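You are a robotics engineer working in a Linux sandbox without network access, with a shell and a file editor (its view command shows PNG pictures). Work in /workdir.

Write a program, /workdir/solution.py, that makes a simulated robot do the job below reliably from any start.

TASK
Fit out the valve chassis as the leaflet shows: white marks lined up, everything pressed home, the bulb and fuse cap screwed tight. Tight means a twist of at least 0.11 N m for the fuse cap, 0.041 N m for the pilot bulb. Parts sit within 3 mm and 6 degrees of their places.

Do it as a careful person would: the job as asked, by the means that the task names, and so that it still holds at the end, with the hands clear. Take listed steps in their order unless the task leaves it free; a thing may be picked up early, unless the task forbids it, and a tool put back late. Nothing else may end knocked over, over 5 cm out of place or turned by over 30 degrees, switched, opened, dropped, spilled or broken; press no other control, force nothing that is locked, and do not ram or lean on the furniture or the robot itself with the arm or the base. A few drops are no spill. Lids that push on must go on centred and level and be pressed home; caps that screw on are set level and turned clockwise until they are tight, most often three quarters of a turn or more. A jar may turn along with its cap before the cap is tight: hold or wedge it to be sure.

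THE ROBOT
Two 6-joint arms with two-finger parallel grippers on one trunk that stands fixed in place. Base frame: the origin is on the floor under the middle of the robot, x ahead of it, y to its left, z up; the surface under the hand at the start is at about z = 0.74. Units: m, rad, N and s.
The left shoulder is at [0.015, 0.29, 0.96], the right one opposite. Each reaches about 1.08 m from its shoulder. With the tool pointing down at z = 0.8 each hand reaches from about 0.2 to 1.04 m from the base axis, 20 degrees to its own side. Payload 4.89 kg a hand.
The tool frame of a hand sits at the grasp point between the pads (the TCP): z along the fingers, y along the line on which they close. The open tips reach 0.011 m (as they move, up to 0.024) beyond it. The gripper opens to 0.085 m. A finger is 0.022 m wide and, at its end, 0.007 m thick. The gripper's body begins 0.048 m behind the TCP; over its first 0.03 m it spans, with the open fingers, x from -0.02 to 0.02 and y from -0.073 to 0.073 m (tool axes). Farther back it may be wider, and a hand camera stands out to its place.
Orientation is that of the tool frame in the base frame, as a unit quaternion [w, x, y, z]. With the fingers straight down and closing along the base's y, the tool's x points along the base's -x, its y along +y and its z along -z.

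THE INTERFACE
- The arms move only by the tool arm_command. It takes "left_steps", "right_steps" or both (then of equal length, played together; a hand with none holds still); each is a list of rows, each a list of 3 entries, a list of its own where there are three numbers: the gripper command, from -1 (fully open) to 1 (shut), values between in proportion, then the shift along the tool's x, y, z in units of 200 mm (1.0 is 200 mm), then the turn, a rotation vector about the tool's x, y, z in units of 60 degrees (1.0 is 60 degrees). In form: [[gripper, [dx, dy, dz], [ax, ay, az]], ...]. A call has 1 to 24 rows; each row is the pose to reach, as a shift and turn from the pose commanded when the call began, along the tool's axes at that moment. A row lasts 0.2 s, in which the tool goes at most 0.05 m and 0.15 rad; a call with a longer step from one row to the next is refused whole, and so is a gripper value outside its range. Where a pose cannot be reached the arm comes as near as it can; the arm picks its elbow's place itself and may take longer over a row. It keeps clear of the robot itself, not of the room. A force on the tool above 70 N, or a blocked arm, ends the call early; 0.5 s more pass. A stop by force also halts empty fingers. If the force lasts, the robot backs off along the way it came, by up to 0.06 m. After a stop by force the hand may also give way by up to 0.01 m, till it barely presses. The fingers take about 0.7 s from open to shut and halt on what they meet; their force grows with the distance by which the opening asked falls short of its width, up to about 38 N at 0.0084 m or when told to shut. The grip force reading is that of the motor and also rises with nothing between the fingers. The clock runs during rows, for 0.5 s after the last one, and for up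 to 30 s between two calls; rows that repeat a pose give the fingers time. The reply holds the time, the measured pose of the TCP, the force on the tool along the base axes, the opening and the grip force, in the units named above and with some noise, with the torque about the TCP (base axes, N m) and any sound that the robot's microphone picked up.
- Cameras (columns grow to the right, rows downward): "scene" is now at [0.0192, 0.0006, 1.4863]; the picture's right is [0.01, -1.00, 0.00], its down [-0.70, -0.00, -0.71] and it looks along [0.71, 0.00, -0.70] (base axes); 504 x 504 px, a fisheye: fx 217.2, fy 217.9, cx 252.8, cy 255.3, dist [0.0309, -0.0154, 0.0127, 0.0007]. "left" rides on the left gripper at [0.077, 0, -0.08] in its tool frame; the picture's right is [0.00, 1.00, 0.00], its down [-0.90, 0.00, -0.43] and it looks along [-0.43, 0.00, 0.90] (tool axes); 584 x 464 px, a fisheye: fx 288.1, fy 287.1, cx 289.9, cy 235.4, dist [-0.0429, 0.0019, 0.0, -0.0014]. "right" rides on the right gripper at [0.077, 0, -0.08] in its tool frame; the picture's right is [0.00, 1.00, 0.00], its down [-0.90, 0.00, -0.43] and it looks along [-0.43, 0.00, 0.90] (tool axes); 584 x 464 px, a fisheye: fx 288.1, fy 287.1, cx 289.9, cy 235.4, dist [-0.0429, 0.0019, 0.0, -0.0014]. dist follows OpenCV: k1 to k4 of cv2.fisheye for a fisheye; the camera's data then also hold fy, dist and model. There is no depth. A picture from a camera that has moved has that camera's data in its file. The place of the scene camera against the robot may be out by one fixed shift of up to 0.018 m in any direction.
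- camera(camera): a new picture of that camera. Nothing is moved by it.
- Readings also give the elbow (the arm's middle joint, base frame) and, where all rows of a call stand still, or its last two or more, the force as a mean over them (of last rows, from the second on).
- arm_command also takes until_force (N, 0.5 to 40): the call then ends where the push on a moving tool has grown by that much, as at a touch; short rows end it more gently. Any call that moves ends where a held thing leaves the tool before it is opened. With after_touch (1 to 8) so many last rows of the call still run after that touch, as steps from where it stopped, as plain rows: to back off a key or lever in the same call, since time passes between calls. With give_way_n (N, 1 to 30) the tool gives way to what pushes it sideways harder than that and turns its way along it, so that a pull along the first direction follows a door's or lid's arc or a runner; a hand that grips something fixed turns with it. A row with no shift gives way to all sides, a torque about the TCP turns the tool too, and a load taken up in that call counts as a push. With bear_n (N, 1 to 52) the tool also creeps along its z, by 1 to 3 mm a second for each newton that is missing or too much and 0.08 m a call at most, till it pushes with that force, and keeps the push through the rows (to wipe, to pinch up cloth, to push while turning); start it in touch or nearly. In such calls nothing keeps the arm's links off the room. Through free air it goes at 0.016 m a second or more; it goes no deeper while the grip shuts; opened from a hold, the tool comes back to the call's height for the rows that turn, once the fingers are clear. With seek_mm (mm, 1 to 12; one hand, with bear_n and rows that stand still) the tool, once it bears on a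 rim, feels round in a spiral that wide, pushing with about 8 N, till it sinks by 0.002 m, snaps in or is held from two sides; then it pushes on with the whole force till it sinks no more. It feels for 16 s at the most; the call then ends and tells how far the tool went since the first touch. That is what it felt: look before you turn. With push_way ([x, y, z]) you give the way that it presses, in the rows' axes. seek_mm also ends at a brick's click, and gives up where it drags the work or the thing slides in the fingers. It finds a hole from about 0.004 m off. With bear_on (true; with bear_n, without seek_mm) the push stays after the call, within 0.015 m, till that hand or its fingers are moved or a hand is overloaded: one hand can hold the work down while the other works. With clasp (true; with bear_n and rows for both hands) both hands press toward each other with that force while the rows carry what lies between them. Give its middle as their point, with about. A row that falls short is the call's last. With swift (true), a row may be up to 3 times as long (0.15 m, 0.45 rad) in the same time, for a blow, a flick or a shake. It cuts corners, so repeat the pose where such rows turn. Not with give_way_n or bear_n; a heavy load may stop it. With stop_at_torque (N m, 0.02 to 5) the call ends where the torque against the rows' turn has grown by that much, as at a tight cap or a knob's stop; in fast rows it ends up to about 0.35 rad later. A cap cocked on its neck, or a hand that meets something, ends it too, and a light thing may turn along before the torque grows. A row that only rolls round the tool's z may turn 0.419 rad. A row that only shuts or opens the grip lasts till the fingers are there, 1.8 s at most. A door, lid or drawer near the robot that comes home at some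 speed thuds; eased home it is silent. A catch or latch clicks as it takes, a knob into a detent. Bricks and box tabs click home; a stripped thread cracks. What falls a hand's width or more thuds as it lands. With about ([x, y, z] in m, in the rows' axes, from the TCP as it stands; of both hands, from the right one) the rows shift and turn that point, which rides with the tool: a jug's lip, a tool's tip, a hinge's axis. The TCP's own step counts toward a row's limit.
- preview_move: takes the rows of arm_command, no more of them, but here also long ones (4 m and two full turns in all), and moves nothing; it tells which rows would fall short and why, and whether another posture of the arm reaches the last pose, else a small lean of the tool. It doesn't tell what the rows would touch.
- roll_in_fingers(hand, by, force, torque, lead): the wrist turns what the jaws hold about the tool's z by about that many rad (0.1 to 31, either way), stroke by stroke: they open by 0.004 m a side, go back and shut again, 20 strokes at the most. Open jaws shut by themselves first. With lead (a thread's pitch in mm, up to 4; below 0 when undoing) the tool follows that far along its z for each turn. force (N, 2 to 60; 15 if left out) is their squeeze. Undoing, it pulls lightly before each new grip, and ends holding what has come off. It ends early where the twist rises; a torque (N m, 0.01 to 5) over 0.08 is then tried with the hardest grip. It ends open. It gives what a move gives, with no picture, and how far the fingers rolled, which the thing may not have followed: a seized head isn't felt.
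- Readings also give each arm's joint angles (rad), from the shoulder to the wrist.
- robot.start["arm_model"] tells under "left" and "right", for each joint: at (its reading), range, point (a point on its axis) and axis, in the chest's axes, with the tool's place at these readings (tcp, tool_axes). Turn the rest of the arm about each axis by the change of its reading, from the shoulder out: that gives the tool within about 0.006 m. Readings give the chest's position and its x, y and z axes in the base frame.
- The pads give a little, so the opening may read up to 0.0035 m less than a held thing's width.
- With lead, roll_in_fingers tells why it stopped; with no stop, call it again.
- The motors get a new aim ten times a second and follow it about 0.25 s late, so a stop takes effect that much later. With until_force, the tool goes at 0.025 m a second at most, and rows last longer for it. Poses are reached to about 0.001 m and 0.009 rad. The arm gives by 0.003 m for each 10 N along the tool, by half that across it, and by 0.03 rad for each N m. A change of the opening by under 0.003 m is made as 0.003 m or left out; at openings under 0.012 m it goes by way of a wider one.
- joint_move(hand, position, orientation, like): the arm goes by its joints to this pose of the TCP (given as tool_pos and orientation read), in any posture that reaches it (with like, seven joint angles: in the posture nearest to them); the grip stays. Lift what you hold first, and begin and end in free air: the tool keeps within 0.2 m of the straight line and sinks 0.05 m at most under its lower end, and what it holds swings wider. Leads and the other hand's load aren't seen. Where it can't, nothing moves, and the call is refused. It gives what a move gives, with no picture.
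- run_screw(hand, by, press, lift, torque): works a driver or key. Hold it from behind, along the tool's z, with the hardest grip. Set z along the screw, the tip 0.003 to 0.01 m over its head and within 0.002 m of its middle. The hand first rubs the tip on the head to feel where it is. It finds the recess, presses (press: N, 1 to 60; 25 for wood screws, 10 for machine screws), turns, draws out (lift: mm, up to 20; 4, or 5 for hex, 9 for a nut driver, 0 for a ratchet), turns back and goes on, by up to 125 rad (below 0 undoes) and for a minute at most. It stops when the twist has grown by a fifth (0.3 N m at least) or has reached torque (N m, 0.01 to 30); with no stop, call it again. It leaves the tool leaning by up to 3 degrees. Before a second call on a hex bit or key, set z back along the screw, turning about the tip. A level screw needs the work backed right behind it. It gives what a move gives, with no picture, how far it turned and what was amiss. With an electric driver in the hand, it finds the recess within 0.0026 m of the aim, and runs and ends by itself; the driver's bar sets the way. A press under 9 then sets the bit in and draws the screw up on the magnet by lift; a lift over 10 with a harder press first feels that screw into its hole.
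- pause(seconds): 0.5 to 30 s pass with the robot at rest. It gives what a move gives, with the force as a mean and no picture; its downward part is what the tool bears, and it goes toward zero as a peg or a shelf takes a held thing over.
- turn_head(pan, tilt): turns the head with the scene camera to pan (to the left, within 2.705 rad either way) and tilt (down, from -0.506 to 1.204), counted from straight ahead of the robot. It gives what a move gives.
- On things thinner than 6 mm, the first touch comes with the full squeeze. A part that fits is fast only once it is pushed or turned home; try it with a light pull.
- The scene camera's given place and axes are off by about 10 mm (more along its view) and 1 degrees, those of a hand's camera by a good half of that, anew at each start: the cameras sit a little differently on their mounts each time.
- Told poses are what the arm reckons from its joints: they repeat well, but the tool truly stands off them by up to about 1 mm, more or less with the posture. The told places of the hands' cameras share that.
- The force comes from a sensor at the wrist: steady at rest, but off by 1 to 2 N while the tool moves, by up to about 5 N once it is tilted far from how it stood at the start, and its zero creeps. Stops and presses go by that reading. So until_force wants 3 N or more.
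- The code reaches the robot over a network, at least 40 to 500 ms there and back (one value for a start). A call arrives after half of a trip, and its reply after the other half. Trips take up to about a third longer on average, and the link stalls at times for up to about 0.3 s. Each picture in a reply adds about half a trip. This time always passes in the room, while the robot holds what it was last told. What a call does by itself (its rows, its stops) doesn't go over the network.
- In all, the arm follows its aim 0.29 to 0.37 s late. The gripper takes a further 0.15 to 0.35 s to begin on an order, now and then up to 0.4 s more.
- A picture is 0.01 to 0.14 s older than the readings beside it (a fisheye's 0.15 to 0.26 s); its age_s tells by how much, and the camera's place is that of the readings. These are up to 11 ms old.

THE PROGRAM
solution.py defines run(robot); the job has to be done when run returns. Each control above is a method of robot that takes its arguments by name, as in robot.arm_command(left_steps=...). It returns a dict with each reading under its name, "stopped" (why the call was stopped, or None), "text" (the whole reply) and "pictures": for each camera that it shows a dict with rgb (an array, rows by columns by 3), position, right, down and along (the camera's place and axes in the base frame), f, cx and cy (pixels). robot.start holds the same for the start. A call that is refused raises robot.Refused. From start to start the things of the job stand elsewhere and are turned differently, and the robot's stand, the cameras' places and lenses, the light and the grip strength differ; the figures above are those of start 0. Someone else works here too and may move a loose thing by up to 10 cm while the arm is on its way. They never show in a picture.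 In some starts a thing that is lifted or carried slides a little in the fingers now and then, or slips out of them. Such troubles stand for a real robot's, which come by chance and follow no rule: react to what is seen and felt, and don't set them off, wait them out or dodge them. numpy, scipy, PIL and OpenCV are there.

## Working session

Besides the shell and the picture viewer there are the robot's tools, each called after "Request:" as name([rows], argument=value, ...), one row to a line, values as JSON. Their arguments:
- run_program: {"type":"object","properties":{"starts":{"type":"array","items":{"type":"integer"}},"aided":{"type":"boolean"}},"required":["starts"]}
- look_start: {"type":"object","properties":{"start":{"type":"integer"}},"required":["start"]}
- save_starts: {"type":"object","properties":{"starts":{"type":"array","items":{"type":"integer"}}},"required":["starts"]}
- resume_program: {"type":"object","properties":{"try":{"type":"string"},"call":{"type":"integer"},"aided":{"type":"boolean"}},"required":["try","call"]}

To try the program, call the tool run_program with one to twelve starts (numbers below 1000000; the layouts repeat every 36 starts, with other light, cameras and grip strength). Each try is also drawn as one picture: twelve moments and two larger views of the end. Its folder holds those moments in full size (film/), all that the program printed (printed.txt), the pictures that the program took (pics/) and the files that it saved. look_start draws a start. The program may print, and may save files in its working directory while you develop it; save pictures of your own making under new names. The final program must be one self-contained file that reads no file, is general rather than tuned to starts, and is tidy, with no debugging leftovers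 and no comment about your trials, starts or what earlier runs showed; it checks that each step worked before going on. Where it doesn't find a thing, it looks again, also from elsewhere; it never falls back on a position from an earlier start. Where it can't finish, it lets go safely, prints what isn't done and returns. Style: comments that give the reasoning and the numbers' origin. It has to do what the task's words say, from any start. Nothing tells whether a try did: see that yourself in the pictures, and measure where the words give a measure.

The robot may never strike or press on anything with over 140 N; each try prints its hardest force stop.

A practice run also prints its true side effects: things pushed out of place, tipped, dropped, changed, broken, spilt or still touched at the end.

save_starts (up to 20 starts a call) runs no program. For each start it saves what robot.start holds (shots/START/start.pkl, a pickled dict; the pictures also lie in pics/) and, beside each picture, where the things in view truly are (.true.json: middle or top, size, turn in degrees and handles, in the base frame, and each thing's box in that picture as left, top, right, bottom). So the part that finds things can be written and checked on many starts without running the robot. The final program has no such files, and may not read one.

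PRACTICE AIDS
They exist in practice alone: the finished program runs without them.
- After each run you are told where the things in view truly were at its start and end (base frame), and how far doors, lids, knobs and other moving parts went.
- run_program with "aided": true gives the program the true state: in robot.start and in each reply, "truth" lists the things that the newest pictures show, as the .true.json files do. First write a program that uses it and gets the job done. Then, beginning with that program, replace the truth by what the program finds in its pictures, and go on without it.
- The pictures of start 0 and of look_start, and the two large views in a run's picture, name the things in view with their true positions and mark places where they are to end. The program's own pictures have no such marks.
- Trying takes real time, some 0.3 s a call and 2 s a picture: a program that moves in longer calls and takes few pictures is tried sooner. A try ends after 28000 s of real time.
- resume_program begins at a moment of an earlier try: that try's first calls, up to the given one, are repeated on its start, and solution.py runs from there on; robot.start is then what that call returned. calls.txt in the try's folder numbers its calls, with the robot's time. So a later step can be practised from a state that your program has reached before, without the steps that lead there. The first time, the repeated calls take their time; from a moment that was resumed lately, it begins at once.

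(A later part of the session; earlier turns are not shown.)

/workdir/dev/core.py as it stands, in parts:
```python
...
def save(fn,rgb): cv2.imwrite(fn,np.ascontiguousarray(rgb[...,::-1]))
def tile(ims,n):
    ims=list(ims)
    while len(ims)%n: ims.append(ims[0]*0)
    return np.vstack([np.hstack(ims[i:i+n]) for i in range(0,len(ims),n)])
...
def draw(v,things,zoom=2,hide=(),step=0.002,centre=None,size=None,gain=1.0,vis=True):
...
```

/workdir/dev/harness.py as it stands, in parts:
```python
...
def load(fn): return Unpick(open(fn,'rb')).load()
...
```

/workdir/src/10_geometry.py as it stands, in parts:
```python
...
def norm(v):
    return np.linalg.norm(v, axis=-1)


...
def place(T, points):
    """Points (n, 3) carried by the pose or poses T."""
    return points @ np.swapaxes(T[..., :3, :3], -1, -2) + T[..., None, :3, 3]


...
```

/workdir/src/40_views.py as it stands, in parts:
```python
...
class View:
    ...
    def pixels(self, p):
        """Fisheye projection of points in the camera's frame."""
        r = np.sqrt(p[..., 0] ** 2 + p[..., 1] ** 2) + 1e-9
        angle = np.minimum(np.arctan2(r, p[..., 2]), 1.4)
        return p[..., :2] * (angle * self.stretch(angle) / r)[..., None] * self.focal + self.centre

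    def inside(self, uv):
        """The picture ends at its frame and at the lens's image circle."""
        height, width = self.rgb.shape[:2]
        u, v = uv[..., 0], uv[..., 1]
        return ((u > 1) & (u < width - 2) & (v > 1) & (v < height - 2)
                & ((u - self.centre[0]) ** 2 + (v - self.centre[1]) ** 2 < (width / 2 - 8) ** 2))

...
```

```bash
cd /workdir; cat src/80_handling.py; cat dev/vgrip.py dev/vmark.py dev/vsurvey.py dev/colfit.py dev/setcol.py
```

```text
# ---------------------------------------------------------------- picking up, measuring, handing over

HAND_OVER = 1.0  # the cost of one hand-over, against which leans and shaky grasps are weighed
PLAY = 0.009  # room between each open pad and the part where nothing is in the way
SEAT_PLAY = 0.004  # and when letting go of it on the chassis
ROLLS = np.arange(0, 360, 15) * DEG


def backed(tools, distance):
    return tools @ pose(-Z * distance)


def crowding(gaps, least):
    """Cost of the gaps to all things: none from 6 mm on, and infinite under the least one."""
    return np.where(gaps.min(0) > least, np.sum(np.maximum(1 - gaps / 0.006, 0) ** 2, 0), np.inf)


class Handler(Surveyor):
    """Gets a part from wherever it lies into a measured grasp with which it can be put in."""

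    def seat_of(self, name, at):
        return self.chassis.T @ pose(np.array([*at, KINDS[name].home]) * MM)

    def fitting_costs(self, hand, name, seat, grasps):
        """What it would cost this hand to put the part in with each of these grasps, as they stand to the seat."""
        tools = seat @ grasps
        costs = hand.strain(tools) + shakiness(name, grasps) + (lean_of(grasps) / (22 * DEG)) ** 2
        costs[room_in_joints(inverse(hand.name, pose(Z * self.entry_of(name)) @ tools)) <= 0] = np.inf
        rows = np.flatnonzero(np.isfinite(costs))
        if len(rows):
            opening = pinch(name, grasps[rows])[0].max() + 2 * SEAT_PLAY
            costs[rows] += crowding(Arm(hand.name, tools[rows], opening).gaps(self.things, 0.006), 0.5 * MM)
        return costs

    @staticmethod
    def entry_of(name):
        """How far over its home a part is brought by the travel: a can has to clear its valve."""
        kind = KINDS[name]
        return (length_of("small valve") if name == "can" else (kind.touch - kind.home) * MM) + 0.03

    def final_costs(self, name, seat):
        """For each hand: the fitting cost of each final grasp (rows) at each roll (columns)."""
        table = grasps_of(name)
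        grasps = table.all_round(table.final)[0]
        return {hand: self.fitting_costs(hand, name, seat, grasps).reshape(-1, len(table.rolls)) for hand in self.hands}

    def onward_costs(self, hand, name, finals):
        """For each row of the table: what it would still cost to get the part in, once this hand holds it so."""
        table, kind, length = grasps_of(name), KINDS[name], length_of(name)
        own, other = finals[hand].min(), finals[self.other(hand)].min()

        def cramped(free):
            return np.where(free > 5 * MM + 0.25 * kind.depths[1] * MM,
                            1.5 * np.maximum(1 - free / ((kind.depths[0] + 3) * MM), 0), np.inf)

        top, foot = cramped(length - table.high), cramped(table.low - kind.pins * MM)
        costs = np.minimum(HAND_OVER + other + top, 2 * HAND_OVER + own + np.minimum(top, foot))
        # A keyed part's mark isn't known yet, so it can only be counted on to go in straight from above.
        direct = np.where((lean_of(table.tools[table.final]) > DEG) & (kind.pins > 0), np.inf, finals[hand].min(1))
        costs[table.final] = np.minimum(costs[table.final], direct)
        hides_mark = (kind.pins > 0) & (table.low < 0.022) & (table.high > 0.022)
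        return costs + 0.3 * hides_mark

    def plan_pick(self, part, finals):
        """The cheapest way to pick this part up: cost, hand, grasp and opening. None if there is none."""
        table, plans = grasps_of(part.name), []
        grasps, row = table.all_round(np.ones(len(table.tools), bool))
        tools = part.T @ grasps
        tilt = angle_between(tools[:, :3, 2], -Z)
        # The tips have to stay over what the part lies on, also as they swing down in closing.
        corners = np.array([[x, y, 0] for x in (-1, 1) for y in (-1, 1)]) * [PAD_HALF_WIDTH, 0.5, 0]
        tips = (corners * np.c_[np.ones(len(row)), table.width[row], np.ones(len(row))][:, None]
                + np.outer(tip_reach(table.width[row]), Z)[:, None])
        tips = place(tools, tips)
        keep = (tilt < 62 * DEG) & np.all(tips[..., 2] > self.ground.under(tips) + MM, 1)
        grasps, row, tools, tilt = grasps[keep], row[keep], tools[keep], tilt[keep]
        others = [t for t in self.things if t is not part]
        for hand in self.hands:
            costs = (table.cost[row] + self.onward_costs(hand, part.name, finals)[row] + hand.strain(tools)
                     + 0.5 * (tilt / (45 * DEG)) ** 2)
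            costs[room_in_joints(inverse(hand.name, backed(tools, 0.07))) <= 0] = np.inf
            costs[room_in_joints(inverse(hand.name, pose(Z * 0.07) @ tools)) <= 0] = np.inf
            # Noise spreads the tests over unlike grasps, so that one blocked kind doesn't use them all up.
            order = ranked(costs + RANDOM.exponential(0.1, len(costs)))
            for start in range(0, min(len(order), 1500), 60):
                batch = order[start:start + 60]
                if plans and costs[batch].min() > min(plans, key=lambda p: p[0])[0] - 0.05:
                    break
                for width in np.unique(table.width[row[batch]].round(3)):
                    alike = batch[table.width[row[batch]].round(3) == width]
                    shut = Arm(hand.name, tools[alike], width).gaps(others, 0.006)
                    alike, shut = alike[shut.min(0) > 0.8 * MM], shut[:, shut.min(0) > 0.8 * MM]
                    for play, price in ((PLAY, 0), (0.005, 0.2), (0.0025, 0.7)) if len(alike) else ():
                        way = np.concatenate([backed(tools[alike], d) for d in (0, 0.015, 0.04)])
                        gaps = Arm(hand.name, way, width + 2 * play).gaps(others, 0.006).reshape(len(shut), 3, -1)
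                        total = costs[alike] + price + crowding(np.minimum(gaps.min(1), shut), 0.8 * MM)
                        if np.isfinite(total.min()):
                            plans.append((total.min(), hand, grasps[alike[total.argmin()]], width + 2 * play))
        return min(plans, key=lambda p: p[0], default=None)

    def choose(self, name, finals):
        """The part of this kind that is easiest to pick up, with its plan."""
        plans = [(self.plan_pick(part, finals), part) for part in self.loose if part.name == name]
        plans = [p for p in plans if p[0]]
        if not plans:
            raise Trouble(f"no {name} lies where a hand can take it")
        return min(plans, key=lambda p: p[0][0])

    def pick_up(self, name, finals):
        (_, hand, grasp, _), part = self.choose(name, finals)
        # The first view is from the side of the grasp's own, so that the two together give depth.
        eye = (backed(part.T @ grasp, 0.07) @ hand.mount)[:3, 3]
        views = self.look_at({hand: part.middle}, 0.16, shun=[eye], things=[t for t in self.things if t is not part])
        self.refresh(views, part.middle)
        plan = part in self.loose and self.plan_pick(part, finals)
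        if not plan:
            raise Trouble(f"the {name} isn't where it was seen")
        _, hand, grasp, hand.asked = plan
        self.travel({hand: backed(part.T @ grasp, 0.07)})
        views.append(self.look(hand))
        planned = part.T
        self.refresh(views[-1:], part.middle)
        if part not in self.loose or norm(place(inv(planned), part.middle[None])[0, :2]) > 0.006:
            raise Trouble(f"the {name} has moved")
        part.T = self.located(part, views)
        tool = part.T @ grasp
        self.glide(hand, backed(tool, 0.04))
        if not self.glide(hand, tool, step=0.01, until_force=GUARD):
            short = norm(hand.tool[:3, 3] - tool[:3, 3])
            if short > 0.003:
                raise Trouble(f"the fingers met something {short / MM:.0f} mm short of the {name}")
            self.glide(hand, backed(hand.aim, 0.002))
        self.take(hand, part)
        self.forget(part)
        self.lift(hand, 0.07)
        return hand

    def located(self, part, views):
        """A lying part's pose by its edges in close views; by its colours alone where they are unclear."""
        others = [t for t in self.things if t is not part]
        rough = adjusted([Sight(v, others) for v in views], self.ground, part.name, part.T, 0.3, 900)
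        pivot = pose(Z * length_of(part.name) / 2)

        def changed(x):
            return pose(x[:3]) @ rough @ pivot @ pose(R=turn(x[3:])) @ inv(pivot)

        tilt = 0.04 if abs(rough[2, 2]) < 0.99 else 1e-3
        fit = fit_edges(views, part.shape, lambda x, view: (view.camera, changed(x)),
                        [MM, MM, 0.2 * MM, tilt, tilt, 0.04], 1, (3, 2, 1.5), 1.5 * MM,
                        [t for t in others if norm(t.middle - part.middle) < 0.2 and t.name != "bench"])
        return changed(fit.x) if fit.support.mean() > 0.45 else rough

    def take(self, hand, part):
        """Shut the jaws on the part and check by their opening that it is that part."""
        grip = inv(hand.tool) @ part.T
        width = pinch(part.name, inv(grip))[0]
        self.set_jaws(hand, 0)
        if not (width - 0.0065 < hand.opening < width + 0.003 and hand.opening > 1.5 * MM):
            raise Trouble(f"the jaws shut to {hand.opening / MM:.0f} mm on the {part.name} of {width / MM:.0f} mm")
        # The jaws bring the part into their middle plane.
        middle = place(grip, np.array([[0, 0, inv(grip)[2, 3]]]))[0] * [1, 0, 1]
        hand.part = part
        hand.grip = pose(middle, axes(grip[:3, 2] * [1, 0, 1], grip[:3, 0])) @ pose(-Z * inv(grip)[2, 3])

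    def lift(self, hand, height):
        self.glide(hand, pose(Z * 0.012) @ hand.aim, step=0.006)
        self.glide(hand, pose(Z * (height - 0.012)) @ hand.aim, step=0.025)

    def meeting(self, hand, own, others, prices, gaze=None):
        """Where in the air a part's frame can be put so that both hands reach their poses in it.

        own: this hand's poses. others: for each choice, with its price, the other hand's poses.
        gaze: for each choice, the way that a camera looks, which should be down at the bench.
        Gives the frame and the choice."""
        other, count = self.other(hand), 9000
        spots = self.chassis.T[:3, 3] + RANDOM.uniform([-0.22, -0.3, 0.11], [0.0, 0.3, 0.3], (count, 3))
        frames = pose(spots, Rotation.random(count, RANDOM).as_matrix())
        # Should the part fall: not far, on the bench rather than on the chassis, and well inside the bench's edge.
        costs = 3 * (spots[:, 2] - BENCH_TOP) + 0.3 * (self.ground.under(spots) > BENCH_TOP + 0.03)
        costs += 15 * np.maximum(self.things[0].gap(spots * [1, 1, 0] + [-0.1, 0, BENCH_TOP], 1.0), 0)

        def effort(arm, tools):
            wrists = tools[..., 2, 3] - HAND * tools[..., 2, 2]
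            # The wrist can't roll through its end stop on the way from one pose to the next.
            jumps = np.any(np.abs(np.diff(inverse(arm.name, tools)[..., 5])) > 2.5, -1)
            return np.where(jumps, np.inf, np.mean(arm.strain(tools) + 10 * np.maximum(BENCH_TOP + 0.2 - wrists, 0), -1))

        costs += effort(hand, frames[:, None] @ own)
        best = ranked(costs)[:1000]
        frames = frames[best]
        costs = costs[best, None] + prices + effort(other, frames[:, None, None] @ others)
        if gaze is not None:
            costs += 1.5 * np.maximum(0.65 + frames[:, 2, :3] @ gaze.T, 0)

        def good(batch):
            frame, choice = np.unravel_index(batch[0], costs.shape)
            a, b = hand.at(frames[frame] @ own), other.at(frames[frame] @ others[choice])
            balls = norm(a.balls[:, None, :, None] - b.balls[None, :, None]) - a.radii[:, None] - b.radii
            return np.array([min(balls.min(), a.gaps(self.things).min(), b.gaps(self.things).min()) > TRAVEL_GAP])

        best = first_good(ranked(costs.ravel()), good, batch=1)
        if best is None:
            raise Trouble("no place for the hands to meet")
        frame, choice = np.unravel_index(best, costs.shape)
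        return frames[frame], choice

    def show(self, hand):
        """Four views of the held part by the other hand's camera, as the holding wrist rolls."""
        other = self.other(hand)
        other.asked = FULL_OPENING
        ends = place(hand.grip, np.outer([0, length_of(hand.part.name)], Z))
        own = spin(Z, np.array([-120, -60, 60, 120]) * DEG) @ pose(-Z * ends[:, 2].mean())
        side, beyond, distance, roll = grid([0, np.pi], np.array([12, 25]) * DEG, np.array([0.1, 0.12, 0.15]) + np.ptp(ends[:, 0]) / 4, ROLLS[::2])
        away = level(side) * np.cos(beyond)[:, None] + np.outer(np.sin(beyond), Z)
        tools = (pose(away * distance[:, None], axes(-away, Z)) @ spin(Z, roll) @ spin(X, -12 * DEG) @ inv(other.mount))
        sweep = hand.at(spin(Z, np.arange(0, 241, 30) * DEG) @ own[0])
        free = np.array([self.hand_gap(sweep, other.at(np.repeat(T[None], 9, 0))).min() > 0.015 for T in tools])
        frame, choice = self.meeting(hand, own, tools[free, None], 12 * distance[free], -away[free])
        own = frame @ own
        if hand.strain(own[-1]) < hand.strain(own[0]):
            own = own[::-1]
        self.travel({hand: own[0], other: frame @ tools[free][choice]})
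        views = [self.look(other)]
        for tool in own[1:]:
            self.roll_to(hand, tool)
            views.append(self.look(other))
        return views

    def measure(self, hand):
        """Find how the part sits in the hand, and its mark if that shows."""
        for spread in (1, 2.5):
            views = self.show(hand)
            grip, support = grip_in(views, self.things, hand.part.name, hand.grip, spread)
            if support > 0.4:
                hand.grip = grip
                break
        else:
            raise Trouble(f"the {hand.part.name} can't be made out in the {hand.name} hand")
        if KINDS[hand.part.name].pins:
            angle = mark_in(views, hand.part.name, hand.grip)
            if angle is not None:
                hand.grip, hand.part.marked = hand.grip @ spin(Z, angle), True

    def plan_hand_over(self, hand, grasps, costs):
        """Of these grasps, the cheapest few that the other hand can take and this one can then leave."""
        name, held = hand.part.name, inv(hand.grip)
        giver = Arm(hand.name, held[None], hand.opening + 2 * SEAT_PLAY + 3 * MM)
        holding = Arm(hand.name, held[None], hand.opening)
        order, found = ranked(costs + RANDOM.exponential(0.03, len(costs)))[:600], []
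        for start in range(0, len(order), 60):
            batch = order[start:start + 60]
            width = pinch(name, grasps[batch])[0].max()
            gaps = np.min([self.hand_gap(a, Arm(hand.name, grasps[batch], w)) for a, w in
                           ((holding, width + 2 * 0.006), (holding, width), (giver, width))], 0)
            found += [(costs[i] + crowding(np.array([[gap]]), 1.5 * MM)[0], i) for i, gap in zip(batch, gaps)
                      if gap > 1.5 * MM]
            if len(found) >= 20 and sorted(found)[10][0] < costs[batch[-1]]:
                break
        found = sorted(found)[:40]
        return np.array([cost for cost, _ in found]), grasps[[i for _, i in found]]

    @staticmethod
    def hand_gap(a, b, within=0.02):
        """The gap between two hands with their loads, leaving the arms out."""
        return np.min([shape.gap(place(inv(p.tools @ T), q.points), within).min(1)
                       for p, q in ((a, b), (b, a)) for shape, T in p.shapes], 0)

    def hand_over(self, hand, prices, grasps):
        other, part = self.other(hand), hand.part
        centre = pose(-Z * length_of(part.name) / 2)
        width = pinch(part.name, grasps)[0].max()
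        other.asked = width + 2 * 0.006
        reach = 0.03 + min(max(KINDS[part.name].depths) * MM, 0.05)
        own = centre @ inv(hand.grip)
        frame, choice = self.meeting(hand, np.array([own, backed(own, 0.06)]),
                                     np.stack([backed(centre @ grasps, reach), centre @ grasps], 1), prices)
        self.travel({hand: frame @ own, other: backed(frame @ centre @ grasps[choice], reach)})
        part.T = hand.tool @ hand.grip
        if not self.glide(other, part.T @ grasps[choice], step=0.01, until_force=GUARD):
            raise Trouble(f"the {other.name} hand met something on its way to the {part.name}")
        self.take(other, part)
        hand.part = None
        self.set_jaws(hand, hand.opening + 2 * SEAT_PLAY + 3 * MM)
        self.glide(hand, backed(hand.aim, 0.06), step=0.02)
        return other

    def make_ready(self, hand, seat, finals):
        """Measure and hand over until a hand can put the part in. Gives that hand and the seat's roll."""
        name, table = hand.part.name, grasps_of(hand.part.name)
        for handed in range(6):
            self.measure(hand)
            other, keyed = self.other(hand), KINDS[name].pins > 0
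            rolls = ROLLS if not keyed else ROLLS[:int(hand.part.marked)]
            costs = self.fitting_costs(hand, name, seat, spin(Z, rolls) @ inv(hand.grip)) if len(rolls) else [np.inf]
            # Where the roll at the seat is free, or not known yet, a final grasp is as good at any roll.
            grasps = table.all_round(table.final)[0]
            across = finals[other] if hand.part.marked else finals[other].min(1, keepdims=True) + 0 * table.rolls
            prices, grasps = self.plan_hand_over(hand, grasps, HAND_OVER + across.ravel())
            least = min(prices.min(initial=np.inf), 2 * HAND_OVER + finals[hand].min())
            if np.isfinite(min(costs)) and min(costs) < least + 0.5 * handed:
                return hand, rolls[np.argmin(costs)]
            if not len(prices) or prices.min() > least + 0.3:
                grasps, row = table.all_round(~table.final)
                onward = self.onward_costs(other, name, finals)
                prices, grasps = self.plan_hand_over(hand, grasps, table.cost[row] + onward[row])
            if not len(prices):
                break
            hand = self.hand_over(hand, prices, grasps)
        raise Trouble(f"no grasp of the {name} will do to put it in")
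import sys,glob; sys.path.insert(0,'/workdir/dev')
from harness import *
ims=[]; Z_=float(os.environ.get('Z',1)); S=int(os.environ.get('S',250)); which=eval(os.environ.get('V','range(4)'))
for fn in sys.argv[1:]:
    (views,things,name,grip,spread),k,truth=load(fn); g,sup=grip_in(views,things,name,grip,spread)[:2]; print(fn,name,short(grip),short(g),'%.2f'%sup)
    for i in which:
        v=views[i]; t=Thing(name,SHAPES[name],v.holder@g); ims.append(draw(v,[t]*int(os.environ.get('D',1)),zoom=Z_,hide=v.body,step=0.003,centre=t.middle,size=(S,S),gain=1.3))
save('tmp/a.png',tile(ims,int(os.environ.get('N',4))))
import sys,glob; sys.path.insert(0,'/workdir/dev')
from harness import *
rows=[]
for fn in sys.argv[1:]:
    (views,things,name,grip,spread),k,truth=load(fn); t=time.time(); g,sup=grip_in(views,things,name,grip,spread); t=time.time()-t
    if not KINDS[name].pins: continue
    sc=mark_scores(views,name,g); a=mark_in(views,name,g)
    inner = np.mean([np.roll(sc, k) for k in range(-3, 4)], 0); sides = np.maximum(*[np.mean([np.roll(sc, s * k) for k in range(11, 15)], 0) for s in (-1, 1)]); st=np.nan_to_num(inner-sides,nan=-1); p=st.argmax(); s2=np.where(np.abs(wrap((np.arange(360)-p)*DEG))>20*DEG,st,-1).max()
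    print(fn[5:-12],name,short(g),'%.2f'%sup,a and '%.1f'%np.degrees(a),'best %.2f next %.2f cover %d t%.1f'%(st[p],s2,(st>-1).sum(),t))
    rows.append(np.repeat(np.where(np.isnan(sc)[:,None],[0,0,120],(np.clip(np.nan_to_num(sc)+.3,0,1.5)*170)[:,None])[None],12,0).astype(np.uint8)); rows.append(rows[-1][:2]*0+255)
save('tmp/a.png',cv2.resize(np.vstack(rows),None,fx=2,fy=1))
import sys,glob; sys.path.insert(0,'/workdir/dev')
from harness import *
TN={"capacitor":"smoothing capacitor","coil":"coil module","rectifier":"rectifier valve","can":"screening can","hood":"bulb hood","bulb":"pilot bulb","fuse":"long fuse"}
def truth_of(run):
    out={}
    for f in glob.glob(f'shots/{int(run.split("start")[-1])%36}/pics/*.true.json'):
        t=json.load(open(f))
        for x in (t if isinstance(t,list) else t['things']): out[x['name'],tuple(x['centre'])]=x
    return list(out.values())
def redo(run):
    c,views=load(sorted(glob.glob(run+'/rec/*find_missing*'))[0]); c.ground=Ground(c.things); S=[Sight(v,c.things) for v in views]; log=[]
    f0=core.find_parts
    def fp(sights,ground,name,count,near=None):
        before=[(s.depth.copy(),s.material.copy(),list(s.things)) for s in sights]; r=f0(sights,ground,name,count,near); after=[(s.depth,s.material,s.things) for s in sights]
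        for s,b in zip(sights,before): s.depth,s.material,s.things=b
        for p in r: p.marks=marks(sorted((s for s in sights if s.faces(p.middle)),key=lambda s:norm(s.eye-p.middle))[:4],name,p.T)
        for s,b in zip(sights,after): s.depth,s.material,s.things=b
        return r
    core.find_parts=fp; t=time.time(); c.find_missing(S); core.find_parts=f0; return c,S,time.time()-t
if __name__=='__main__':
    ims=[]; only=os.environ.get('K')
    for run in sys.argv[1:]:
        c,S,t=redo(run); truth=truth_of(run); o=[]; row=[]
        for p in c.loose:
            tt=[x for x in truth if x['name']==TN.get(p.name,p.name)]; e=''
            if tt: x=min(tt,key=lambda x:norm(x['centre']-p.middle)); e=' e%.0f p%.0f'%(norm(x['centre']-p.middle)*1000,np.degrees(np.arccos(p.T[2,2]))-x['tilt'])
            o.append('%s%s %.1f/%.1f%s'%(p.name[0],p.name.split()[-1][:2],p.marks.like,p.marks.around,e))
            if length_of(p.name)<0.04 or not only:
                s=min((s for s in S if s.faces(p.middle) and likeness([s],p.shape,p.T)[1]>10),key=lambda s:norm(s.eye-p.middle)); z=2 if only else 1
                row.append(draw(s.view,[p],zoom=z,step=0.003,centre=p.middle,size=(100,100),gain=1.3))
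        print(run[5:],'%.0fs'%t,len(c.loose),list((c.wanted-Counter(p.name for p in c.loose)).elements()),'|'.join(o[12 if only else 0:])); n=7 if only else 19; ims+=(row+[row[0]*0]*n)[:n]
    save('tmp/a.png',tile(ims,14 if only else 19))
import sys; sys.path.insert(0,'/workdir/dev')
from core import *
def gather(S,things,acc):
    low,high=log_colour([0,300])
    for t in things:
        pts,nor,col=t.shape.skin[:3]
        for s in S:
            M=inv(s.view.camera)@t.T; p=place(M,pts); d=norm(p); f=-np.sum(p*(nor@M[:3,:3].T),1)/d
            uv=np.rint(s.view.pixels(p)).astype(int); u=uv[:,0].clip(0,s.width-1); v=uv[:,1].clip(0,s.height-1); b=(v>>1)*(s.width//2)+(u>>1)
            ok=(f>0.25)&(d<s.depth[b]+(0.003 if t.name!='leaflet' else 0.02))&(d<0.45)&(RANDOM.random(len(f))<f*0.3*np.minimum(1,(0.25/d)**2))
            c=s.code[v*s.width+u][ok]; l=np.stack([c//LEVELS**2,c//LEVELS%LEVELS,c%LEVELS],1)/(LEVELS-1)*(high-low)+low
            for k in np.unique(col[ok]): acc.setdefault(list(COLOURS)[k],[]).append(l[col[ok]==k])
def fit(acc):
    ims=[]
    for k in COLOURS:
        if k not in acc: print(f'    "{k}": {COLOURS[k]},'); continue
        L=np.vstack(acc[k]); w=np.ones(len(L))
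        for _ in range(15):
            m=w@L/w.sum(); d=L-m; C=(d.T*w)@d/len(L); e,U=np.linalg.eigh(C); sc=(e[0]+e[1])/2; a=U[:,2]*np.sign(U[:,2].sum())*np.sqrt(max(e[2]-sc,1e-6))
            cov=np.outer(a,a)+np.eye(3)*sc; w=8/(5+np.sum(d@np.linalg.inv(cov)*d,1))
        c=lambda x:tuple(int(round(v)) for v in np.exp(x)-10)
        print(f'    "{k}": ({c(m-a*7**.5/2)}, {c(m+a*7**.5/2)}, {max(np.sqrt(sc)*1.15,0.035):.3f}),')
if __name__=='__main__':
    from old2 import *
    R=pickle.load(open('tmp/old2.pkl','rb')); acc={}
    for st in R:
        V,things,truth=load(st); good=[]
        for n,T,m in R[st]:
            c=place(T,np.array([[0,0,length_of(n)/2]]))[0]; tt=[t for t in truth if t['name']==TN.get(n,n)]
            if (tt and min(norm(t['centre']-c) for t in tt)<0.006) or ('knob' in n and abs(T[2,2])>0.9 and m[2]<-1.2 and m[1]>300): good.append(Thing(n,SHAPES[n],T))
        S=[Sight(v,things+good) for v in V[2:14]+V[17:19]]; gather(S,things+good,acc)
    fit(acc)
import sys
new=sys.stdin.read(); s=open('/workdir/src/45_colours.py').read(); a=s.index('COLOURS = {\n')+12; b=s.index('}\nCOLOUR =')
open('/workdir/src/45_colours.py','w').write(s[:a]+new+s[b:]); print(new)
```

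```bash
cd /workdir; python3 - <<'E'
import json,glob
seen={}
for f in sorted(glob.glob('shots/*/pics/*.true.json')):
    t=json.load(open(f)); st=f.split('/')[1]
    for x in (t if isinstance(t,list) else t['things']):
        seen.setdefault(x['name'],{}).setdefault((st,tuple(x['centre'])),x)
for n,d in seen.items():
    print(n,len(d)); x=list(d.values())[0]; print('   ',{k:v for k,v in x.items() if k not in('name','box')})
E
ls runs; ls runs/014_start5 runs/014_start5/rec; tail -40 runs/014_start5/log.txt | cut -c1-260
```

```text
valve chassis 20
    {'centre': [0.783, -0.07, 0.787], 'size': [0.336, 0.2, 0.095], 'yaw': -90.0, 'tilt': 0, 'foot_top_z': [0.74, 0.835]}
long fuse 20
    {'centre': [0.707, -0.318, 0.76], 'size': [0.006, 0.006, 0.032], 'yaw': -90.0, 'tilt': 0, 'foot_top_z': [0.744, 0.776]}
rectifier valve 20
    {'centre': [0.944, 0.36, 0.758], 'size': [0.039, 0.039, 0.103], 'yaw': 177.0, 'tilt': 86, 'foot_top_z': [0.731, 0.785]}
smoothing capacitor 20
    {'centre': [0.656, 0.335, 0.755], 'size': [0.032, 0.032, 0.084], 'yaw': 133.0, 'tilt': 90, 'foot_top_z': [0.736, 0.775]}
output valve 40
    {'centre': [0.624, 0.24, 0.755], 'size': [0.032, 0.032, 0.095], 'yaw': 124.0, 'tilt': 91, 'foot_top_z': [0.734, 0.776]}
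small valve 60
    {'centre': [0.761, 0.385, 0.754], 'size': [0.029, 0.029, 0.076], 'yaw': -72.0, 'tilt': 92, 'foot_top_z': [0.735, 0.773]}
coil module 40
    {'centre': [0.925, 0.229, 0.756], 'size': [0.032, 0.032, 0.076], 'yaw': 70.0, 'tilt': 90, 'foot_top_z': [0.74, 0.772]}
screening can 60
    {'centre': [0.644, -0.154, 0.759], 'size': [0.038, 0.038, 0.081], 'yaw': -68.0, 'tilt': 90, 'foot_top_z': [0.74, 0.778]}
pilot bulb 19
    {'centre': [0.756, -0.265, 0.746], 'size': [0.012, 0.012, 0.027], 'yaw': -2.0, 'tilt': 90, 'foot_top_z': [0.74, 0.752]}
fuse cap 19
    {'centre': [0.926, -0.123, 0.75], 'size': [0.02, 0.02, 0.021], 'yaw': -156.0, 'tilt': 0, 'foot_top_z': [0.74, 0.761]}
bulb hood 2
    {'centre': [0.781, -0.247, 0.766], 'size': [0.021, 0.021, 0.034], 'yaw': 8.0, 'tilt': 90, 'foot_top_z': [0.756, 0.777]}
002_start1
003_start0
004_start0
005_start0
006_start0
006_start1
006_start2
006_start3
006_start4
006_start5
006_start6
006_start7
006_start8
006_start9
007_start0
008_start0
009_start0
010_start0
011_start0
012_start0
013_start0
013_start1
013_start2
014_start0
014_start1
014_start2
014_start4
014_start5
runs/014_start5:
calls.txt
film
film.png
log.txt
pics
printed.txt
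rec
solution.py

runs/014_start5/rec:
0016_calibrate.pkl
0029_calibrate.pkl
0050_find_missing.pkl
0050_state.pkl
0052_refresh.pkl
0054_located.pkl
0054_refresh.pkl
0067_grip_in.pkl
0080_grip_in.pkl
0094_fitted.pkl
0094_state.pkl
# route  -> (.. ..) cpu 0.0
73 t116.8 20   l p[721.6, 246.9, 880.0] F[-0.3, 1.7, -1.0] M[-0.21, 0.0, 0.16] w24.8 g46 r p[713.5, 178.8, 865.8] F[-0.4, 0.1, 0.8] M[-0.08, 0.0, -0.04] w85.2 g0
74 camera right
75 t118.7 5   l p[721.4, 246.8, 880.0] F[-0.4, 1.4, -1.3] M[-0.2, 0.0, 0.13] w24.8 g45
76 camera right
77 t121.2 8   l p[721.6, 246.7, 880.2] F[-0.6, 1.6, -1.3] M[-0.2, -0.02, 0.15] w24.8 g46
78 camera right
79 t123.1 5   l p[721.5, 246.7, 880.2] F[-0.3, 1.5, -1.3] M[-0.23, 0.02, 0.12] w24.8 g45
80 camera right
# show left -> (.. .. .. ..) cpu 0.4
# grip_in small knob -> (<[-0.5, 0.2, 33.7] z[0.026, -0.001, -1.0]> 0.545) cpu 0.5
# plan_hand_over left -> ([] []) cpu 3.2
# make_ready right -> (left 2.62) cpu 5.2
# route  -> (.. .. ..) cpu 0.0
81 t132.3 23   l p[667.2, 29.5, 859.2] F[0.4, -0.3, -0.2] M[0.06, 0.05, 0.0] w24.8 g46 r p[478.0, -499.6, 1020.3] F[-0.2, 0.1, -0.1] M[-0.02, -0.02, -0.01] w85.2 g0
82 camera left
83 t134.7 5 {'until_force': 6}  l p[667.5, 29.4, 832.6] F[-0.2, 0.0, 0.5] M[0.01, -0.03, 0.02] w24.8 g46
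84 t136.0 3   l p[666.5, 29.3, 833.9] F[0.3, -0.1, 0.4] M[0.02, 0.05, 0.02] w24.8 g46
small knob left lean 2 ([-0.22, 0.06, -0.1] 0.14 0.877) F [ 0.3 -0.1  0.4]
85 t137.5 12 {'until_force': 4}  l p[666.4, 30.0, 830.1] F[0.0, -0.6, 0.7] M[0.07, 0.0, 0.02] w24.8 g46 STOP stopped in row 5 (left hand): the force on the tool changed by as much as was asked; the commanded pose now li
touch h13.4 F [ 0.  -0.6  0.7] Mz 0.020 w24.8 the force on the tool changed by as much []
86 t154.8 3 {'bear_n': 10, 'seek_mm': 4, 'push_way': [-0.02600469265134801, 0.00015408705918844474, 0.9996618089220409]}  l p[667.1, 29.5, 829.6] F[0.4, 2.4, 6.8] M[0.08, -0.01, 0.02] w24.8 g46 ['the left tool went since the first touch: [0.0003, -0.0003, -0.0
seek h12.9 F [0.4 2.4 6.8] Mz 0.020 w24.8  ['the left tool went since the first touch: [0.0003, -0.0003, -0.0005]']
87 t156.9 7 {'bear_n': 10, 'push_way': [-0.02600469265134801, 0.00015408705918844474, 0.9996618089220409]}  l p[667.1, 29.6, 829.6] F[-0.1, 2.0, 10.3] M[0.05, 0.03, 0.01] w24.8 g46
bear10 h12.9 F [-0.1  2.  10.3] Mz 0.010 w24.8  []
88 t159.0 7 {'bear_n': 20, 'push_way': [-0.02600469265134801, 0.00015408705918844474, 0.9996618089220409]}  l p[667.1, 29.5, 829.5] F[-2.8, 3.0, 20.4] M[0.15, 0.07, 0.03] w24.8 g46
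bear20 h12.8 F [-2.8  3.  20.4] Mz 0.030 w24.8  []
89 t161.1 7 {'bear_n': 30, 'push_way': [-0.02600469265134801, 0.00015408705918844474, 0.9996618089220409]}  l p[667.2, 29.4, 828.5] F[-5.1, 4.5, 29.4] M[0.16, 0.14, 0.0] w24.8 g46
bear30 h11.8 F [-5.1  4.5 29.4] Mz 0.000 w24.8  []
90 t163.2 7 {'bear_n': 45, 'push_way': [-0.02600469265134801, 0.00015408705918844474, 0.9996618089220409]}  l p[667.4, 29.3, 822.7] F[-8.1, 6.2, 44.2] M[0.16, 0.21, -0.03] w24.8 g45
bear45 h6.0 F [-8.1  6.2 44.2] Mz -0.030 w24.8  []
91 t165.9 1   l p[668.3, 29.4, 822.9] F[-0.3, 0.1, -0.3] M[0.0, -0.04, 0.0] w33.7 g0
92 t167.4 4   l p[665.5, 28.1, 861.8] F[-0.1, -0.4, -0.3] M[0.06, -0.02, 0.0] w33.7 g0
# route  -> (.. ..) cpu 0.0
93 t171.1 15   l p[650.9, -20.8, 862.2] F[1.3, -2.2, 1.1] M[0.23, 0.19, 0.24] w33.7 g0 r p[480.0, -500.2, 1020.6] F[0.4, 0.2, 0.0] M[-0.03, 0.05, -0.01] w85.2 g0
94 camera left
[] [0.667 0.03 ] 171.1
# final_costs small knob -> .. cpu 0.9
# plan_pick small knob[672.9, 235.0, 753.2] -> None cpu 0.0
# pick_up TROUBLE no small knob lies where a hand can take it
```

View /workdir/start0/pics/000_scene.png

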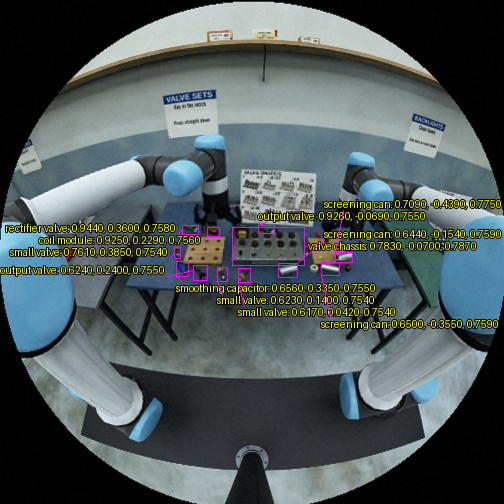

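```bash
cd /workdir; python3 - <<'E'
import sys,glob; sys.path.insert(0,'dev')
from harness import *
for f in sorted(glob.glob('runs/014_start*/rec/*')):
    if 'state' in f or 'find_missing' in f: continue
    o=load(f); tr=o[-1]
    if not tr: continue
    for x in tr:
        if any(k in x['name'] for k in ('knob','hood','fuse','bulb')) and ('start5' in f or 'start2' in f): print(f[9:],{k:v for k,v in x.items() if k!='box'})
E
cat runs/014_start5/printed.txt | cut -c1-300 | tail -30
```

```text
start2/rec/0016_calibrate.pkl {'name': 'long fuse', 'centre': [0.707, -0.268, 0.76], 'size': [0.006, 0.006, 0.032], 'yaw': -90.0, 'tilt': 0, 'foot_top_z': [0.744, 0.776]}
start2/rec/0016_calibrate.pkl {'name': 'pilot bulb', 'centre': [0.655, -0.195, 0.746], 'size': [0.012, 0.012, 0.027], 'yaw': 170.0, 'tilt': 90, 'foot_top_z': [0.74, 0.752]}
start2/rec/0016_calibrate.pkl {'name': 'fuse cap', 'centre': [0.693, -0.398, 0.766], 'size': [0.02, 0.02, 0.021], 'yaw': 143.0, 'tilt': 0, 'foot_top_z': [0.756, 0.777]}
start2/rec/0029_calibrate.pkl {'name': 'long fuse', 'centre': [0.707, -0.268, 0.76], 'size': [0.006, 0.006, 0.032], 'yaw': -90.0, 'tilt': 0, 'foot_top_z': [0.744, 0.776]}
start2/rec/0029_calibrate.pkl {'name': 'pilot bulb', 'centre': [0.655, -0.195, 0.746], 'size': [0.012, 0.012, 0.027], 'yaw': 170.0, 'tilt': 90, 'foot_top_z': [0.74, 0.752]}
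start2/rec/0029_calibrate.pkl {'name': 'fuse cap', 'centre': [0.693, -0.398, 0.766], 'size': [0.02, 0.02, 0.021], 'yaw': 143.0, 'tilt': 0, 'foot_top_z': [0.756, 0.777]}
start2/rec/0052_refresh.pkl {'name': 'long fuse', 'centre': [0.707, -0.268, 0.76], 'size': [0.006, 0.006, 0.032], 'yaw': -90.0, 'tilt': 0, 'foot_top_z': [0.744, 0.776]}
start2/rec/0052_refresh.pkl {'name': 'pilot bulb', 'centre': [0.655, -0.195, 0.746], 'size': [0.012, 0.012, 0.027], 'yaw': 170.0, 'tilt': 90, 'foot_top_z': [0.74, 0.752]}
start2/rec/0052_refresh.pkl {'name': 'fuse cap', 'centre': [0.693, -0.398, 0.766], 'size': [0.02, 0.02, 0.021], 'yaw': 143.0, 'tilt': 0, 'foot_top_z': [0.756, 0.777]}
start2/rec/0054_located.pkl {'name': 'long fuse', 'centre': [0.707, -0.268, 0.76], 'size': [0.006, 0.006, 0.032], 'yaw': -90.0, 'tilt': 0, 'foot_top_z': [0.744, 0.776]}
start2/rec/0054_located.pkl {'name': 'pilot bulb', 'centre': [0.655, -0.195, 0.746], 'size': [0.012, 0.012, 0.027], 'yaw': 170.0, 'tilt': 90, 'foot_top_z': [0.74, 0.752]}
start2/rec/0054_located.pkl {'name': 'fuse cap', 'centre': [0.693, -0.398, 0.766], 'size': [0.02, 0.02, 0.021], 'yaw': 143.0, 'tilt': 0, 'foot_top_z': [0.756, 0.777]}
start2/rec/0054_refresh.pkl {'name': 'long fuse', 'centre': [0.707, -0.268, 0.76], 'size': [0.006, 0.006, 0.032], 'yaw': -90.0, 'tilt': 0, 'foot_top_z': [0.744, 0.776]}
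start2/rec/0054_refresh.pkl {'name': 'pilot bulb', 'centre': [0.655, -0.195, 0.746], 'size': [0.012, 0.012, 0.027], 'yaw': 170.0, 'tilt': 90, 'foot_top_z': [0.74, 0.752]}
start2/rec/0054_refresh.pkl {'name': 'fuse cap', 'centre': [0.693, -0.398, 0.766], 'size': [0.02, 0.02, 0.021], 'yaw': 143.0, 'tilt': 0, 'foot_top_z': [0.756, 0.777]}
start2/rec/0067_grip_in.pkl {'name': 'long fuse', 'centre': [0.707, -0.268, 0.76], 'size': [0.006, 0.006, 0.032], 'yaw': -90.0, 'tilt': 0, 'foot_top_z': [0.744, 0.776]}
start2/rec/0067_grip_in.pkl {'name': 'pilot bulb', 'centre': [0.726, -0.197, 0.847], 'size': [0.012, 0.012, 0.027], 'yaw': 97.0, 'tilt': 116, 'foot_top_z': [0.833, 0.86]}
start2/rec/0067_grip_in.pkl {'name': 'fuse cap', 'centre': [0.693, -0.398, 0.766], 'size': [0.02, 0.02, 0.021], 'yaw': 143.0, 'tilt': 0, 'foot_top_z': [0.756, 0.777]}
start5/rec/0016_calibrate.pkl {'name': 'long fuse', 'centre': [0.649, -0.226, 0.76], 'size': [0.006, 0.006, 0.032], 'yaw': -87.0, 'tilt': 0, 'foot_top_z': [0.744, 0.776]}
start5/rec/0016_calibrate.pkl {'name': 'pilot bulb', 'centre': [0.584, -0.435, 0.746], 'size': [0.012, 0.012, 0.027], 'yaw': -147.0, 'tilt': 90, 'foot_top_z': [0.74, 0.752]}
start5/rec/0016_calibrate.pkl {'name': 'fuse cap', 'centre': [0.854, -0.369, 0.75], 'size': [0.02, 0.02, 0.021], 'yaw': 61.0, 'tilt': 0, 'foot_top_z': [0.74, 0.761]}
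start5/rec/0029_calibrate.pkl {'name': 'long fuse', 'centre': [0.649, -0.226, 0.76], 'size': [0.006, 0.006, 0.032], 'yaw': -87.0, 'tilt': 0, 'foot_top_z': [0.744, 0.776]}
start5/rec/0029_calibrate.pkl {'name': 'pilot bulb', 'centre': [0.584, -0.435, 0.746], 'size': [0.012, 0.012, 0.027], 'yaw': -147.0, 'tilt': 90, 'foot_top_z': [0.74, 0.752]}
start5/rec/0029_calibrate.pkl {'name': 'fuse cap', 'centre': [0.854, -0.369, 0.75], 'size': [0.02, 0.02, 0.021], 'yaw': 61.0, 'tilt': 0, 'foot_top_z': [0.74, 0.761]}
start5/rec/0052_refresh.pkl {'name': 'long fuse', 'centre': [0.649, -0.226, 0.76], 'size': [0.006, 0.006, 0.032], 'yaw': -87.0, 'tilt': 0, 'foot_top_z': [0.744, 0.776]}
start5/rec/0052_refresh.pkl {'name': 'fuse cap', 'centre': [0.854, -0.369, 0.75], 'size': [0.02, 0.02, 0.021], 'yaw': 61.0, 'tilt': 0, 'foot_top_z': [0.74, 0.761]}
start5/rec/0052_refresh.pkl {'name': 'bulb hood', 'centre': [0.842, -0.169, 0.75], 'size': [0.021, 0.021, 0.034], 'yaw': -66.0, 'tilt': 90, 'foot_top_z': [0.74, 0.761]}
start5/rec/0054_located.pkl {'name': 'long fuse', 'centre': [0.649, -0.226, 0.76], 'size': [0.006, 0.006, 0.032], 'yaw': -87.0, 'tilt': 0, 'foot_top_z': [0.744, 0.776]}
start5/rec/0054_located.pkl {'name': 'pilot bulb', 'centre': [0.584, -0.435, 0.746], 'size': [0.012, 0.012, 0.027], 'yaw': -147.0, 'tilt': 90, 'foot_top_z': [0.74, 0.752]}
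start5/rec/0054_located.pkl {'name': 'fuse cap', 'centre': [0.854, -0.369, 0.75], 'size': [0.02, 0.02, 0.021], 'yaw': 61.0, 'tilt': 0, 'foot_top_z': [0.74, 0.761]}
start5/rec/0054_refresh.pkl {'name': 'long fuse', 'centre': [0.649, -0.226, 0.76], 'size': [0.006, 0.006, 0.032], 'yaw': -87.0, 'tilt': 0, 'foot_top_z': [0.744, 0.776]}
start5/rec/0054_refresh.pkl {'name': 'pilot bulb', 'centre': [0.584, -0.435, 0.746], 'size': [0.012, 0.012, 0.027], 'yaw': -147.0, 'tilt': 90, 'foot_top_z': [0.74, 0.752]}
start5/rec/0054_refresh.pkl {'name': 'fuse cap', 'centre': [0.854, -0.369, 0.75], 'size': [0.02, 0.02, 0.021], 'yaw': 61.0, 'tilt': 0, 'foot_top_z': [0.74, 0.761]}
start5/rec/0067_grip_in.pkl {'name': 'long fuse', 'centre': [0.649, -0.226, 0.76], 'size': [0.006, 0.006, 0.032], 'yaw': -87.0, 'tilt': 0, 'foot_top_z': [0.744, 0.776]}
start5/rec/0067_grip_in.pkl {'name': 'pilot bulb', 'centre': [0.584, -0.435, 0.746], 'size': [0.012, 0.012, 0.027], 'yaw': -147.0, 'tilt': 90, 'foot_top_z': [0.74, 0.752]}
start5/rec/0067_grip_in.pkl {'name': 'fuse cap', 'centre': [0.854, -0.369, 0.75], 'size': [0.02, 0.02, 0.021], 'yaw': 61.0, 'tilt': 0, 'foot_top_z': [0.74, 0.761]}
start5/rec/0080_grip_in.pkl {'name': 'small knob', 'centre': [0.707, 0.231, 0.867], 'size': [0.025, 0.025, 0.018], 'yaw': 116.0, 'tilt': 120, 'foot_top_z': [0.848, 0.887]}
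start5/rec/0080_grip_in.pkl {'name': 'tuning knob', 'centre': [0.861, -0.228, 0.749], 'size': [0.034, 0.034, 0.018], 'yaw': 135.0, 'tilt': 0, 'foot_top_z': [0.74, 0.758]}
start5/rec/0094_fitted.pkl {'name': 'long fuse', 'centre': [0.649, -0.226, 0.76], 'size': [0.006, 0.006, 0.032], 'yaw': -87.0, 'tilt': 0, 'foot_top_z': [0.744, 0.776]}
start5/rec/0094_fitted.pkl {'name': 'pilot bulb', 'centre': [0.584, -0.435, 0.746], 'size': [0.012, 0.012, 0.027], 'yaw': -147.0, 'tilt': 90, 'foot_top_z': [0.74, 0.752]}
start5/rec/0094_fitted.pkl {'name': 'small knob', 'centre': [0.674, 0.053, 0.792], 'size': [0.025, 0.025, 0.018], 'yaw': -38.0, 'tilt': 86, 'foot_top_z': [0.775, 0.809]}
survey 62.9 17 <[733.2, 30.0, 740.0] z[0.0, 0.0, 1.0]> -90.04
small knob left lean 2 ([-0.22, 0.06, -0.1] 0.14 0.877) F [ 0.3 -0.1  0.4]
touch h13.4 F [ 0.  -0.6  0.7] Mz 0.020 w24.8 the force on the tool changed by as much []
seek h12.9 F [0.4 2.4 6.8] Mz 0.020 w24.8  ['the left tool went since the first touch: [0.0003, -0.0003, -0.0005]']
bear10 h12.9 F [-0.1  2.  10.3] Mz 0.010 w24.8  []
bear20 h12.8 F [-2.8  3.  20.4] Mz 0.030 w24.8  []
bear30 h11.8 F [-5.1  4.5 29.4] Mz 0.000 w24.8  []
bear45 h6.0 F [-8.1  6.2 44.2] Mz -0.030 w24.8  []
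[] [0.667 0.03 ] 171.1
Traceback (most recent call last):
  File "solution.py", line 9, in run
    h=c.pick_up(name,finals); h,roll=c.make_ready(h,seat,finals); tool=c.bring_over(h,at,roll); say(name,h.name,'lean %.0f'%np.degrees(lean_of(inv(h.grip))),short(c.note),'F',h.force)
  File "/workdir/dev/harness.py", line 59, in g
    try: r=f(*a,**k)
           ~^^^^^^^^
  File "/workdir/src/80_handling.py", line 112, in pick_up
    (_, hand, grasp, _), part = self.choose(name, finals)
                                ~~~~~~~~~~~^^^^^^^^^^^^^^
  File "/workdir/src/80_handling.py", line 108, in choose
    raise Trouble(f"no {name} lies where a hand can take it")
core.Trouble: no small knob lies where a hand can take it
```

```bash
cd /workdir; Z=3 S=300 D=1 python3 dev/vgrip.py runs/014_start5/rec/0067_grip_in.pkl runs/014_start5/rec/0080_grip_in.pkl
```

```text
runs/014_start5/rec/0067_grip_in.pkl small knob <[0.7, 0.0, 15.6] z[0.006, 0.0, 1.0]> <[0.2, -0.1, 15.2] z[0.006, -0.0, 1.0]> 0.44
runs/014_start5/rec/0080_grip_in.pkl small knob <[0.4, 0.0, 33.8] z[-0.006, 0.0, -1.0]> <[-0.5, 0.1, 33.7] z[0.023, -0.001, -1.0]> 0.55
```

View /workdir/tmp/a.png

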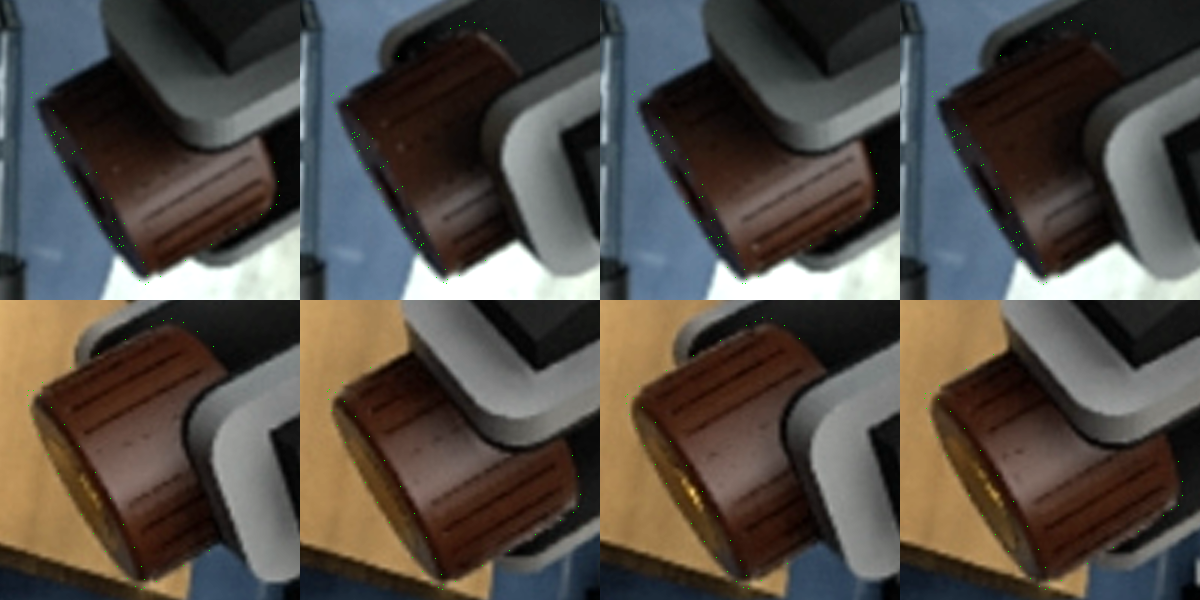

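```bash
cd /workdir
python3 - <<'E'
import sys,glob; sys.path.insert(0,'dev')
from harness import *
c,views=load(glob.glob('runs/014_start5/rec/*find_missing*')[0])
ims=[]
for p in ([0.861,-0.228,0.749],[0.842,-0.169,0.75],[0.854,-0.369,0.75],[0.584,-0.435,0.746],[0.649,-0.226,0.76]):
    p=np.array(p)
    vs=sorted([v for v in views if v.inside(v.pixels(place(inv(v.camera),p[None])))[0]],key=lambda v:norm(v.camera[:3,3]-p))[:2]
    ims+=[draw(v,[],zoom=4,centre=p,size=(240,240)) for v in vs]
save('tmp/a.png',tile(ims[::2]+ims[1::2],5))
E
```

```text
(no output)
```

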